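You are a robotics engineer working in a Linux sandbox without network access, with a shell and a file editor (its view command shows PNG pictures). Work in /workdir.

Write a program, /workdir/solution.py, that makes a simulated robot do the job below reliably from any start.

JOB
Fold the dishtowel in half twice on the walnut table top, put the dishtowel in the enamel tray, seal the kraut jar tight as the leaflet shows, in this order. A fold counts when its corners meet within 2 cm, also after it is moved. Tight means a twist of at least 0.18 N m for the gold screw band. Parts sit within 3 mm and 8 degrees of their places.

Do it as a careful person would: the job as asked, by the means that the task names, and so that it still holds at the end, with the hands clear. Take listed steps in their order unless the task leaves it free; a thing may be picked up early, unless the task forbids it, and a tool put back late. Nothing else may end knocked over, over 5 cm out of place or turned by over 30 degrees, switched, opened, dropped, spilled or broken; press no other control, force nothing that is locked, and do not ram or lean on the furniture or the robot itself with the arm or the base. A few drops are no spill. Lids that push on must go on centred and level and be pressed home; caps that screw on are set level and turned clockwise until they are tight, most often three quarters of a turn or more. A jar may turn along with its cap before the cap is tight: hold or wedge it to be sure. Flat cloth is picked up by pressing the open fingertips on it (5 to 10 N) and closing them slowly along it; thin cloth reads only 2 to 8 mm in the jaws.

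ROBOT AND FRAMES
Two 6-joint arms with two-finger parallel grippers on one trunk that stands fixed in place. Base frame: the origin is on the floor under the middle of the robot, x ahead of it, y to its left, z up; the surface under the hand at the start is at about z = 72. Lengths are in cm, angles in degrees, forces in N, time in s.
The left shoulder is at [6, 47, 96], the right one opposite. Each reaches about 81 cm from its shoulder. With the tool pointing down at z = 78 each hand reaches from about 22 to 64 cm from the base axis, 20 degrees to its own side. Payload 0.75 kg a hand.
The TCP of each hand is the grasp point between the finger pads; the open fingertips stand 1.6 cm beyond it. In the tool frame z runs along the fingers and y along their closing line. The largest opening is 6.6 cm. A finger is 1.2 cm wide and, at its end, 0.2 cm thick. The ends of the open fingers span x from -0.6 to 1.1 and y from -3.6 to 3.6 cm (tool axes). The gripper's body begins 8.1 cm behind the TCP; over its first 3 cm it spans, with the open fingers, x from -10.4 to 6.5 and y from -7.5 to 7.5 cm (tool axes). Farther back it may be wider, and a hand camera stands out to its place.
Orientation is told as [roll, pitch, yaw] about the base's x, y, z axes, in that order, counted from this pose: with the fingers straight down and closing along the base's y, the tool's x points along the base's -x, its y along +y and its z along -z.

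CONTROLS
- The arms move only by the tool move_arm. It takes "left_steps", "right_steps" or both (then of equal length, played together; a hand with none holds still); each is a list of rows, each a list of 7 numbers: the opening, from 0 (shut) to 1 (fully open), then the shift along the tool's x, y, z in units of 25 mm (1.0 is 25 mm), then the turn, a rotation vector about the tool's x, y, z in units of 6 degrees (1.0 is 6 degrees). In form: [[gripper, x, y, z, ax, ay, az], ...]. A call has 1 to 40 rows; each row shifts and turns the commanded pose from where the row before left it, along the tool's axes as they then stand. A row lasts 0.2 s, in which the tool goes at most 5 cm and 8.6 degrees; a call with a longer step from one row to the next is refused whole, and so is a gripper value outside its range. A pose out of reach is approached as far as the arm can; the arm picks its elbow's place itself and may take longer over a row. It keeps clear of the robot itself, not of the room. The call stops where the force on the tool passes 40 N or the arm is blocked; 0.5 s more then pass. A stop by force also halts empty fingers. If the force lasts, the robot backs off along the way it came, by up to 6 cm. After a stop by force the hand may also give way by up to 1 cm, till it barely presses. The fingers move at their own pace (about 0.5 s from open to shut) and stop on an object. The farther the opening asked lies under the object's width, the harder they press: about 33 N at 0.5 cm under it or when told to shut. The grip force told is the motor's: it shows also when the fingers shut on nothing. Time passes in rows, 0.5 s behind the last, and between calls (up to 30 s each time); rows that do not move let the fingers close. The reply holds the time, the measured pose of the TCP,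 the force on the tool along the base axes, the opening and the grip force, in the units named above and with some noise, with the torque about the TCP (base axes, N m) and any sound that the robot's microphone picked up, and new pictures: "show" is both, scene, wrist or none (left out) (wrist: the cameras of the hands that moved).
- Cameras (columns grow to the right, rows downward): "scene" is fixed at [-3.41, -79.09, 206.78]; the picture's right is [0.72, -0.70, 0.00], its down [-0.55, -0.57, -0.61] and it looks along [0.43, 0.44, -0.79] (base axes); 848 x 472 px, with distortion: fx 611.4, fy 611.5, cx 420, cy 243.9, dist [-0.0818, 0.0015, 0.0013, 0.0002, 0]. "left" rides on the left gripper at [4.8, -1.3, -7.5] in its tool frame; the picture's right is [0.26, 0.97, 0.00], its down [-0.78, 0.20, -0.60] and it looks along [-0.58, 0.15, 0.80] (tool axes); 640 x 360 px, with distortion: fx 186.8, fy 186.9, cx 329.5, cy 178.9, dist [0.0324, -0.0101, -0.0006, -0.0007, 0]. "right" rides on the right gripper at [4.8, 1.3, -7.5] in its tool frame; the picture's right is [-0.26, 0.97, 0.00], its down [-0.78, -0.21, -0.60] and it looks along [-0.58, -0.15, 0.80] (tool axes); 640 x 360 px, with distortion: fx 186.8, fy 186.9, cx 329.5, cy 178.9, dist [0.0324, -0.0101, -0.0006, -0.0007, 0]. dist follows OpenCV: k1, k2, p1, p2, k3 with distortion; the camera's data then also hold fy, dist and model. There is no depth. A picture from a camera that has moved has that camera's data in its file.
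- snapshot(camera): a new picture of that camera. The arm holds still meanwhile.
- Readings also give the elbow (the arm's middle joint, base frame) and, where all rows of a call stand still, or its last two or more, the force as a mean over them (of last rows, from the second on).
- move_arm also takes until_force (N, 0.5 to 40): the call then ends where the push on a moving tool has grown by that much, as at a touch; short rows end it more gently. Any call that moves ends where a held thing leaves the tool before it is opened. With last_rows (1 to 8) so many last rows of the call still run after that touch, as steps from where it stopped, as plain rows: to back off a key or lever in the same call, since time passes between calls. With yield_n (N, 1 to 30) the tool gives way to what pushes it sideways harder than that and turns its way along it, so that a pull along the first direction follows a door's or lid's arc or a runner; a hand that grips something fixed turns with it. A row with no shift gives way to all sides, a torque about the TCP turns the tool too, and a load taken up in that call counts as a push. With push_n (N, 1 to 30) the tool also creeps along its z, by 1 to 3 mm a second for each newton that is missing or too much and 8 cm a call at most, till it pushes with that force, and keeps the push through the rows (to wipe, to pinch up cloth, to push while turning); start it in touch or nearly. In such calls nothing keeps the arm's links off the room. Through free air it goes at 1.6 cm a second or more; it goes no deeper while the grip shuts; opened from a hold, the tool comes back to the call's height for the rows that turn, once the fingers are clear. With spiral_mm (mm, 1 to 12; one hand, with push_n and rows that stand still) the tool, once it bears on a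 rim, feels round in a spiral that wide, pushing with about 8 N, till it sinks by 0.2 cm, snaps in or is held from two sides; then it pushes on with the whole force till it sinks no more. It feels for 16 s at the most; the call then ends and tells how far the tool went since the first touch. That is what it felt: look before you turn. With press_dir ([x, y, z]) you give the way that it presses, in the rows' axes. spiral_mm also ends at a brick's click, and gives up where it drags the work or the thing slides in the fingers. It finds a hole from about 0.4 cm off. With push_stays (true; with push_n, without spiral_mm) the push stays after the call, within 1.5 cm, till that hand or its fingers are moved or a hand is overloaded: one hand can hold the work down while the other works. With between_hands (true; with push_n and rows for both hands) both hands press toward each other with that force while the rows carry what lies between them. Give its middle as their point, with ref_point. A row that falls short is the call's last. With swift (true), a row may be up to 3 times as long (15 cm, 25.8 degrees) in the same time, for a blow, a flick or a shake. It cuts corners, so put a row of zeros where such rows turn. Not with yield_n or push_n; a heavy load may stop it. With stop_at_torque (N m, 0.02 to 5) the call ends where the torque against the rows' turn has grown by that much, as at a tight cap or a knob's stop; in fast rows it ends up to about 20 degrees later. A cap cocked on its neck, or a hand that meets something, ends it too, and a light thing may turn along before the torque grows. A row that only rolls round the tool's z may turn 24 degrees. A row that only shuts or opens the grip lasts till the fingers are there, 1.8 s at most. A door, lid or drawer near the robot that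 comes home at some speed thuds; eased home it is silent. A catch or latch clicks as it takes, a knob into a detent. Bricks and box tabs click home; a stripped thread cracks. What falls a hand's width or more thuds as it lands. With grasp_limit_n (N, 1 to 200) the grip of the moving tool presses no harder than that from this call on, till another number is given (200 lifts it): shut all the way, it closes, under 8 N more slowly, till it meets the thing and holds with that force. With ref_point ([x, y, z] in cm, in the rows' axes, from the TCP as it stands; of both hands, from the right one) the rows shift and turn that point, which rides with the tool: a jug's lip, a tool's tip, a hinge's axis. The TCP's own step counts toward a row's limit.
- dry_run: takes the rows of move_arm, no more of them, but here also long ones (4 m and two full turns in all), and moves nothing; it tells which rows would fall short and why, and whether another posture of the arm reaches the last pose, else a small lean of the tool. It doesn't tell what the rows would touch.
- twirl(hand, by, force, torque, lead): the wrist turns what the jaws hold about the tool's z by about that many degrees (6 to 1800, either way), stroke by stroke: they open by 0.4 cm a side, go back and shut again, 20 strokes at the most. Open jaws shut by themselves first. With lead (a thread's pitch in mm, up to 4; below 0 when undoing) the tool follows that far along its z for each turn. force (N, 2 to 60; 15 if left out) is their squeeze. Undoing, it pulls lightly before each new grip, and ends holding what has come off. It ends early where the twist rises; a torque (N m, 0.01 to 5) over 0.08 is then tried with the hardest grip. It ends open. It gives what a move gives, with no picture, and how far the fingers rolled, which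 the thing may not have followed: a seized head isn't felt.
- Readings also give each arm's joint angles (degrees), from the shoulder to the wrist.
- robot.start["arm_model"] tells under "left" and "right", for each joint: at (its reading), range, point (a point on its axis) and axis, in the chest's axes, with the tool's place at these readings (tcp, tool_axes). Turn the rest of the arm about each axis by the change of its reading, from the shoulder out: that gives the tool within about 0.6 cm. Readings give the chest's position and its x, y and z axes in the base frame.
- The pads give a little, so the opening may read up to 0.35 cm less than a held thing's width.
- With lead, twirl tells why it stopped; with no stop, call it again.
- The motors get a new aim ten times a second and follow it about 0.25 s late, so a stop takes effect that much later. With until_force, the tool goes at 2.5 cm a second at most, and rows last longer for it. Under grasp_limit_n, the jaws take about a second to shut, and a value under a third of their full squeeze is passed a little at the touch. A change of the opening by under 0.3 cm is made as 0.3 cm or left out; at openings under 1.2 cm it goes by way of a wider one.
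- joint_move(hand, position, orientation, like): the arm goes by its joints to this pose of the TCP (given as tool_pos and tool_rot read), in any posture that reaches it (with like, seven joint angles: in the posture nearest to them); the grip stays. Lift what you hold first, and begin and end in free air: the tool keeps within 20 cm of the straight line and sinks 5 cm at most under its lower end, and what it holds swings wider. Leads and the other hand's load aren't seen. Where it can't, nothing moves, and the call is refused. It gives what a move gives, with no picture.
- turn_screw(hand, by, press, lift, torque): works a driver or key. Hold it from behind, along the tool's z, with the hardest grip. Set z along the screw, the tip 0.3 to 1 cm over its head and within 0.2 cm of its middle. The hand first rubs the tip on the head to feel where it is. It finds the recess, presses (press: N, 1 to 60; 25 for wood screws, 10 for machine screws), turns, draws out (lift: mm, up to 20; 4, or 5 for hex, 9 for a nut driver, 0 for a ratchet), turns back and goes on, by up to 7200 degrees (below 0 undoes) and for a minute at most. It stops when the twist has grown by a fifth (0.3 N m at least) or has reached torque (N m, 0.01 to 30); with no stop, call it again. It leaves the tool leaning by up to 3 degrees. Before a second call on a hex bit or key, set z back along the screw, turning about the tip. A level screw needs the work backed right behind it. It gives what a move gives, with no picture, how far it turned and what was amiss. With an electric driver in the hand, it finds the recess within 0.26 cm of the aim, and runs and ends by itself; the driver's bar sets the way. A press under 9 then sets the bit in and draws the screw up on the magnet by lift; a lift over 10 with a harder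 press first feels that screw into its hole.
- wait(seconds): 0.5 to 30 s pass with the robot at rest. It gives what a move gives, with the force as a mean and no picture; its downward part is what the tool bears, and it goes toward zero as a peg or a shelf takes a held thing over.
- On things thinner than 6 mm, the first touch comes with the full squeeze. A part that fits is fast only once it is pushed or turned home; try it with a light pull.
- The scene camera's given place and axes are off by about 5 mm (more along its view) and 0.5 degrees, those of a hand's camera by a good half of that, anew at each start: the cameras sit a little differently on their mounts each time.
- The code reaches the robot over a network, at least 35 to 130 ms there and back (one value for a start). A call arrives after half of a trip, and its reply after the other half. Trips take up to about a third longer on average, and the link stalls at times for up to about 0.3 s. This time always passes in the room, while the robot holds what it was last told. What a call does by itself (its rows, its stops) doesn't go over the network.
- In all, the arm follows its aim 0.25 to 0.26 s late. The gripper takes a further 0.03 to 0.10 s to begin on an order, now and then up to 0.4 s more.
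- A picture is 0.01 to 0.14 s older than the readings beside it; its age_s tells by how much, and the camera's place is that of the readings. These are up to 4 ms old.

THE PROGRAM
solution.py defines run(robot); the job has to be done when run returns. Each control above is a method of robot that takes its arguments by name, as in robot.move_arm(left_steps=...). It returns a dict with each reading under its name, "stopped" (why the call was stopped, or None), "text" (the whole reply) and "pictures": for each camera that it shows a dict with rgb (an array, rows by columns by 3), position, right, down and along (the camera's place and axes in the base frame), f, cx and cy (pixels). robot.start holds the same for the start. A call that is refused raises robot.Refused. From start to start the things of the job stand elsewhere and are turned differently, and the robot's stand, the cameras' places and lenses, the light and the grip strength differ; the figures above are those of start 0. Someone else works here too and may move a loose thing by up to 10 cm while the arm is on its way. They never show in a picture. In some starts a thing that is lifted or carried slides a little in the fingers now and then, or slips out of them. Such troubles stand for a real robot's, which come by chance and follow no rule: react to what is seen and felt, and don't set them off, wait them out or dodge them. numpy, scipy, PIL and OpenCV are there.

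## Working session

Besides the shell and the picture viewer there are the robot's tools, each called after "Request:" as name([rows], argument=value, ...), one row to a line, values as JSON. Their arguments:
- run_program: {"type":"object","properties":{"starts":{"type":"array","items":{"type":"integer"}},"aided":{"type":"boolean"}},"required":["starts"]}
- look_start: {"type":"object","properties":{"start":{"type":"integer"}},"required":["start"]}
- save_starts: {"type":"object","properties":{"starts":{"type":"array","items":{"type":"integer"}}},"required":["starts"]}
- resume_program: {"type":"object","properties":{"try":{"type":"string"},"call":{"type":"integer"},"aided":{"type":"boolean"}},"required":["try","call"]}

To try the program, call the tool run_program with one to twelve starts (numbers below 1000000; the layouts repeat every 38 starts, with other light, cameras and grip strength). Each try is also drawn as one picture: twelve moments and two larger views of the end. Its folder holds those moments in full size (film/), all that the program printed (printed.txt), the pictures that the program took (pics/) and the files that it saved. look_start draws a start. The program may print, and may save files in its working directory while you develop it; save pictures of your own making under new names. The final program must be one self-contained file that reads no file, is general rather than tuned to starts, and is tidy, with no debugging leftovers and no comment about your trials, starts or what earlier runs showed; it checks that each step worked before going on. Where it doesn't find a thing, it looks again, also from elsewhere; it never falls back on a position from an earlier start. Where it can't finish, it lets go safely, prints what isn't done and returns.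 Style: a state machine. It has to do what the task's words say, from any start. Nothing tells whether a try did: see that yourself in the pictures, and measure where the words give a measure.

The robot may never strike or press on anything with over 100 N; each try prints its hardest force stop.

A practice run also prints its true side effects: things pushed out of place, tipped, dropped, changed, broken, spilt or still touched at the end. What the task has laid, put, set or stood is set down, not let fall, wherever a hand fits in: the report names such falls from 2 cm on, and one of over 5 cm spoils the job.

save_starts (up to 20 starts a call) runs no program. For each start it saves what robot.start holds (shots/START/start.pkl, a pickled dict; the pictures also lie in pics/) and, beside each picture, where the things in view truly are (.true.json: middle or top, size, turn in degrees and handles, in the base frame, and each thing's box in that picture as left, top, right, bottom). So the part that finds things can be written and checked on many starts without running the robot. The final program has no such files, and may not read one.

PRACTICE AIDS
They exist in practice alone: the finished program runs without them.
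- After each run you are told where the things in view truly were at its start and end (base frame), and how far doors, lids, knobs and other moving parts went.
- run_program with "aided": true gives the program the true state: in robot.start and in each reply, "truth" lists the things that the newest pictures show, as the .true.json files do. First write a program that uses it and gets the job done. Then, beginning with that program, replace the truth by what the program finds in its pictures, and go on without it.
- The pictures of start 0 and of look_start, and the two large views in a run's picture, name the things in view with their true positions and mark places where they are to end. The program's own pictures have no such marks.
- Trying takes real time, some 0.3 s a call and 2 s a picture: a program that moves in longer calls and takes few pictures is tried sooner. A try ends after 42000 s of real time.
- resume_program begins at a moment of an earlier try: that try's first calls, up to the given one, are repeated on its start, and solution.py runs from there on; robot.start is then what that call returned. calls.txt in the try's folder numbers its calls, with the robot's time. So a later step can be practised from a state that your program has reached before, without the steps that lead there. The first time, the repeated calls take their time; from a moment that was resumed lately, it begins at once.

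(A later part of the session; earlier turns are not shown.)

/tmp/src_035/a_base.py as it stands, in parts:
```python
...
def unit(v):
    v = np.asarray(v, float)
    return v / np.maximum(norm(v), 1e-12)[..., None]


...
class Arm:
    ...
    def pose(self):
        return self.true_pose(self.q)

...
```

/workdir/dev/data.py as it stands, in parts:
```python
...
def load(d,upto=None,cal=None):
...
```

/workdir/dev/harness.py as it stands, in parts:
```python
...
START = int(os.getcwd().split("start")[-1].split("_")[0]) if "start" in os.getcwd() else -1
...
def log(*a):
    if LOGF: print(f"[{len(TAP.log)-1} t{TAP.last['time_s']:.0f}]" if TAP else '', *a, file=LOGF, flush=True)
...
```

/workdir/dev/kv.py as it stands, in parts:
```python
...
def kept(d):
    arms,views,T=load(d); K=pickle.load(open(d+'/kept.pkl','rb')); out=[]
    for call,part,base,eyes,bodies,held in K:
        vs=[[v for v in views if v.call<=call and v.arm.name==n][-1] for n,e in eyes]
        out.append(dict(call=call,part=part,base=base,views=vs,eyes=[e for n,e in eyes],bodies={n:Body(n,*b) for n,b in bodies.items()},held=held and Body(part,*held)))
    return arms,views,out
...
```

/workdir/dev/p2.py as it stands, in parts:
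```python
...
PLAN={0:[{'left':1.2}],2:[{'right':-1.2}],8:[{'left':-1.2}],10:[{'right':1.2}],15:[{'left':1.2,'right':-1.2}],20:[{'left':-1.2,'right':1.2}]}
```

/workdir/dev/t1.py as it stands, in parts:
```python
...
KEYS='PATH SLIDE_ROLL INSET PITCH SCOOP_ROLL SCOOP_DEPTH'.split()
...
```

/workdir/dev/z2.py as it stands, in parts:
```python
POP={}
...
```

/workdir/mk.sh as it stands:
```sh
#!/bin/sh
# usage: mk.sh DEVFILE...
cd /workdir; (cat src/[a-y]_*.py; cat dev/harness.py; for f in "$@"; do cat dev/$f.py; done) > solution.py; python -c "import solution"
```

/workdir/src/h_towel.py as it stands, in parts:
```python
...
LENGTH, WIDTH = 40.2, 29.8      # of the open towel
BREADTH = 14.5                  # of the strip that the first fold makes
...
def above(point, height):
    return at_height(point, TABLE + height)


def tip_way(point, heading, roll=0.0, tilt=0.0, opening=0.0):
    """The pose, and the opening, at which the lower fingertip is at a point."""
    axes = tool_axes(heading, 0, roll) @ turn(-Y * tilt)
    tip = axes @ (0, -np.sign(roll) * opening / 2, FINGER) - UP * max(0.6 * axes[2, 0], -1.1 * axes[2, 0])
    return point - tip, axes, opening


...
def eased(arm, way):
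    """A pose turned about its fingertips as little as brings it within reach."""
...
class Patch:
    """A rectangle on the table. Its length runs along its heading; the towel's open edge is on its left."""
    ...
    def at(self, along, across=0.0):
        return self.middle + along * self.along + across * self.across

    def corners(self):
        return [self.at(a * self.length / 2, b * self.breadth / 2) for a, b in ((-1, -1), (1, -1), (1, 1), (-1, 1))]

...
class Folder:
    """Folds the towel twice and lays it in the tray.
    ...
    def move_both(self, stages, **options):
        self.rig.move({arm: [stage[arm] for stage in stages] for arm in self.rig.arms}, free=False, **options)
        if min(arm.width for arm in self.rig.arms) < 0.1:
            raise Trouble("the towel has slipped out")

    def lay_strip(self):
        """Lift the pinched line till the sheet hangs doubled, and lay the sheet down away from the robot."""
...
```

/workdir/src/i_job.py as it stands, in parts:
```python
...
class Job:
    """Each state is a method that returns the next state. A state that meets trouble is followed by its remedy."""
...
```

```bash
cd /workdir; cat dev/z4.py | head -50
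```

```text
MODES={'cloth':range(1000)}; FRESH=[]; LOOK=[]; KEYS=[]; PLAN={}
SS=[0,2,3,4,5,6,7,8,10,13,14,20]
VAR=[(2.6,.35),(2.0,.35),(3.2,.35),(2.6,.1)]
def trials(job):
    f=job.folder; f.draw_near(); rig=f.rig; f.tipped=f.tilts(f.patch,0,6.6) or f.tilts(f.patch); i=SS.index(START)
    for k in range(5):
        op=6.6; to,lift=VAR[(i//2+k)%4]; e=(.7,-.7,0,1.0,-1.0)[k]; s=1 if i%2==0 else -1
        def way(arm,height,opening=op):
            point,heading=f.holds(f.patch,0.2-e*(s if arm is rig.left else -s))[arm]
            return eased(arm,tip_way(above(point,height),heading,0,f.tipped[arm],opening))
        if k==0: V=[f.handler.travel(arm,way(arm,14)[:2],op,look=True) for arm in rig.arms]
        else: V=rig.move_and_look({arm:[way(arm,14)] for arm in rig.arms})
        f.patch=f.patch.placed(V)
        rig.move({arm:[way(arm,6),way(arm,3)] for arm in rig.arms},still=1); rig.settle(rig.arms,.2,2)
        a=corners()
        rig.move({arm:[way(arm,.2),pressing(way(arm,.2),13)] for arm in rig.arms},speed=5,free=False,still=1,may_stop=True)
        F=[round(x.force[2]) for x in rig.arms]
        rig.grip(rig.arms,*np.linspace(op,to,4)[1:]); st='S1' if rig.stopped else ''
        d1=-(corners()-a)@f.patch.across; z=[x.pose[0][2] for x in rig.arms]; top=TAP.T['dishtowel']['top_z']
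        rig.move({arm:[(at_height(arm.goal[0],arm.pose[0][2]+lift),arm.goal[1])] for arm in rig.arms},speed=3,free=False,still=1,may_stop=True); st+='S2' if rig.stopped else ''
        d2=-(corners()-a)@f.patch.across; dz=[round(x.pose[0][2]-q,2) for x,q in zip(rig.arms,z)]
        rig.grip(rig.arms,1.3,0,0)
        if rig.stopped: rig.grip(rig.arms,0,0); st+='S3'
        d=-(corners()-a)@f.patch.across
        for n,j,c,x,ee in (('L',0,[0,3],rig.left,e*s),('R',1,[1,2],rig.right,-e*s)):
            log('TRIAL',k,to,lift,n,f'{ee:+.1f}',d1[c].round(1),d2[c].round(1),d[c].round(1),'sum',round(d[c[0]]-d[c[1]],1),'w',x.width,'F',F[j],'dz',dz[j],'size',round(norm(a[c[0]]-a[c[1]]),1),round(top-72,1),st)
        if k==4: break
        rig.grip(rig.arms,1.3)
        rig.move({arm:[way(arm,.2,1.3),pressing(way(arm,.2,1.3),10)] for arm in rig.arms},speed=5,free=False,still=1,may_stop=True)
        rig.grip(rig.arms,3,5,6.6)
        rig.move({arm:[way(arm,.2,6.6),way(arm,2,6.6)] for arm in rig.arms},speed=4,free=False,may_stop=True)
Job.fold_once=trials
```

```bash
cd /workdir; python3 - <<'E'
import pickle,cv2,numpy as np
ims=[]
for s in [0,22,2,3,4,5,8,9,10]:
    d=f'runs/043_start{s}'; L=pickle.load(open(d+'/log.pkl','rb')); K=pickle.load(open(d+'/kept.pkl','rb'))
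    k=[k for k in K if k[1]=='laid'][0][0]
    row=[]
    for i in (k-4,k+1):
        im=L[i][2]['pictures']['left']['rgb'][:,:,::-1][0:220,200:620].copy(); cv2.putText(im,str(s),(4,16),0,.6,(0,255,255),2); row.append(im)
    ims.append(np.hstack(row))
ims.append(ims[0]*0)
cv2.imwrite('v/a.png',np.vstack([np.hstack(ims[i:i+2]) for i in range(0,10,2)]))
E
```

```text
(no output)
```

View /workdir/v/a.png

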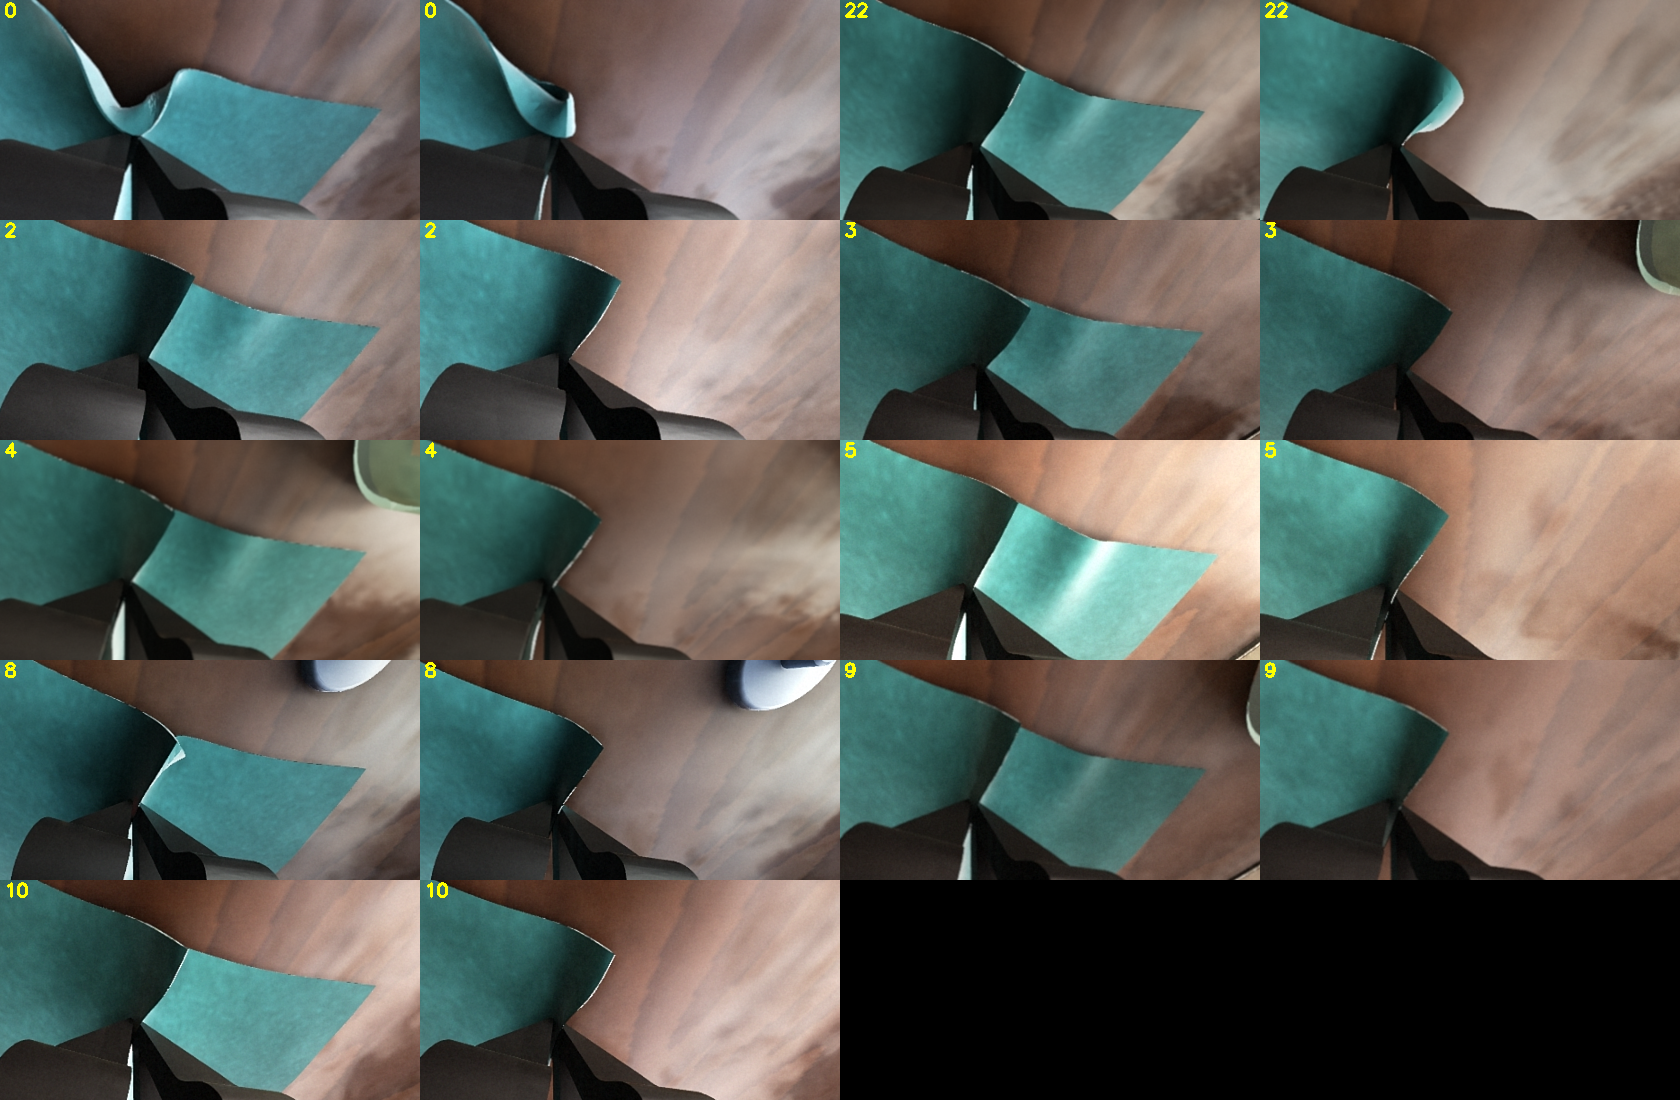

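```bash
cd /workdir
cat > dev/z5.py <<'E'
MODES={'cloth':range(1000)}; FRESH=[]; LOOK=[]; KEYS=[]; PLAN={}; POP={}
def moved(f): pass
SS=[0,1,2,3,4,5,7,8,10,11,14,20]
hang=WIDTH/2-2
P0=((-3.6,hang+1.2,-10),(-.6,hang-1.8,-10),(3.4,hang-4.5,0),(11.3,3,0),(13.3,.8,0))
P1=((-3.6,hang+.2,-10),(1,hang-1.2,-10),(5,hang-4,0),(11.8,3,0),(13.3,.8,0))
VAR={'same':{},'shallow':dict(path=P1),'diag':dict(side=4),'up':dict(tilt=-15),'down':dict(tilt=12),'toe':dict(yaw=15),'heel':dict(yaw=-15),'slack':dict(pull=-.3),'low':dict(low=1)}
_hold=Folder.holds
def holds(self,patch,offset=0.0):
    h=_hold(self,patch,offset)
    if SS.index(START)%3==2: h[self.left]=(h[self.left][0]+2.4*patch.along,h[self.left][1])
    return h
Folder.holds=holds
def trials(job):
    f=job.folder; f.lay_strip(); rig=f.rig; s=f.strip; i=SS.index(START); names=list(VAR); names=names[i%9:]+names[:i%9]
    def state():
        C=corners(); m=(rig.left.pose[0]+rig.right.pose[0])/2
        return np.array([[(C[j]-m)@s.along,(C[j]-m)@s.across] for j in(0,3,1,2)])
    def rep(tag,h=None):
        c=state(); log('TRIAL',tag,'L',(c[0]-c[1]).round(1),'R',(c[2]-c[3]).round(1),'c0',c[0].round(1),'hang',None if h is None else (h[0]-h[1]).round(1),None if h is None else h[1].round(1),[a.width for a in rig.arms])
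    rep('first')
    for n in names:
        v=VAR[n]
        def ways(inset,height,roll,k=1):
            line=Patch(s.at(v.get('side',0)*np.clip((6-inset)/9.6,0,1),BREADTH/2-inset),s.heading,0,0); out={}
            for arm,(point,facing) in f.holds(line).items():
                L=arm is rig.left
                out[arm]=eased(arm,tip_way(above(point+v.get('pull',.35)*unit(point-line.middle),height),facing+L*k*v.get('yaw',0),roll*np.sign(arm.shoulder[1]),f.tipped[arm]+L*k*v.get('tilt',0)))
            return out
        path=v.get('path',P0)
        try:
            if v.get('low'): f.move_both([ways(*p) for p in((11,4,0),(3,hang-2,0),(-3.6,hang+.3,-10))],speed=10,still=2); path=P0[1:]
            else: f.move_both([ways(*p) for p in((11,4,0),(4,hang-2,0),(-1,hang+3,-10),(-3.6,hang+2,-10))],speed=10,still=3)
            h=state()
            f.move_both([ways(*p,k=1 if p[1]>5 else 0) for p in path],speed=8); rep(n,h)
        except Trouble as t:
            log('TRIAL',n,'trouble',t)
            if 'slipped' in str(t): break
            for a in rig.arms: a.goal=a.pose
Job.fold_once=trials
E
./mk.sh z2 z5; cd dev; python3 mockj.py "[2]" cloth 2>&1 | tail -5 | cut -c1-200; grep TRIAL /tmp/mock2.txt | cut -c1-150
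```

```text
2 UNDONE t96 calls 34 pics 6 cpu 4 jar [62. 20.] bad 0  picks 0 | [0. 0.] [0, 0] [35.5  -9.45] 90 5.3 2 | 
[15 t28] TRIAL first L [ 2.5 29.6] R [ 2.5 29.6] c0 [20.5 11.7] hang None None [0.297, 0.3]
[17 t36] TRIAL diag L [ 2.5 29.6] R [ 2.5 29.6] c0 [20.5 11.7] hang [ 2.5 29.6] [ 14.  -34.5] [0.297, 0.3]
[19 t44] TRIAL up L [ 2.5 29.6] R [ 2.5 29.6] c0 [20.6 11.7] hang [ 2.5 29.6] [ 18.3 -34.5] [0.297, 0.3]
[21 t52] TRIAL down L [ 2.5 29.6] R [ 2.5 29.6] c0 [20.5 11.7] hang [ 2.5 29.6] [ 17.9 -34.5] [0.297, 0.3]
[23 t59] TRIAL toe L [ 2.5 29.6] R [ 2.5 29.6] c0 [20.5 11.7] hang [ 2.5 29.6] [ 18.  -34.5] [0.297, 0.3]
[25 t67] TRIAL heel L [ 2.5 29.6] R [ 2.5 29.6] c0 [20.6 11.7] hang [ 2.5 29.6] [ 18.1 -34.5] [0.297, 0.3]
[27 t74] TRIAL slack L [ 2.5 29.6] R [ 2.5 29.6] c0 [20.5 11.7] hang [ 2.5 29.6] [ 18.  -34.5] [0.297, 0.3]
[29 t81] TRIAL low L [ 2.5 29.6] R [ 2.5 29.6] c0 [20.5 11.7] hang [ 2.5 29.6] [ 18.  -34.5] [0.297, 0.3]
[31 t88] TRIAL same L [ 2.5 29.6] R [ 2.5 29.6] c0 [20.5 11.7] hang [ 2.5 29.6] [ 18.  -34.5] [0.297, 0.3]
[33 t96] TRIAL shallow L [ 2.5 29.6] R [ 2.5 29.6] c0 [20.5 11.7] hang [ 2.5 29.6] [ 18.  -34.5] [0.297, 0.3]
```

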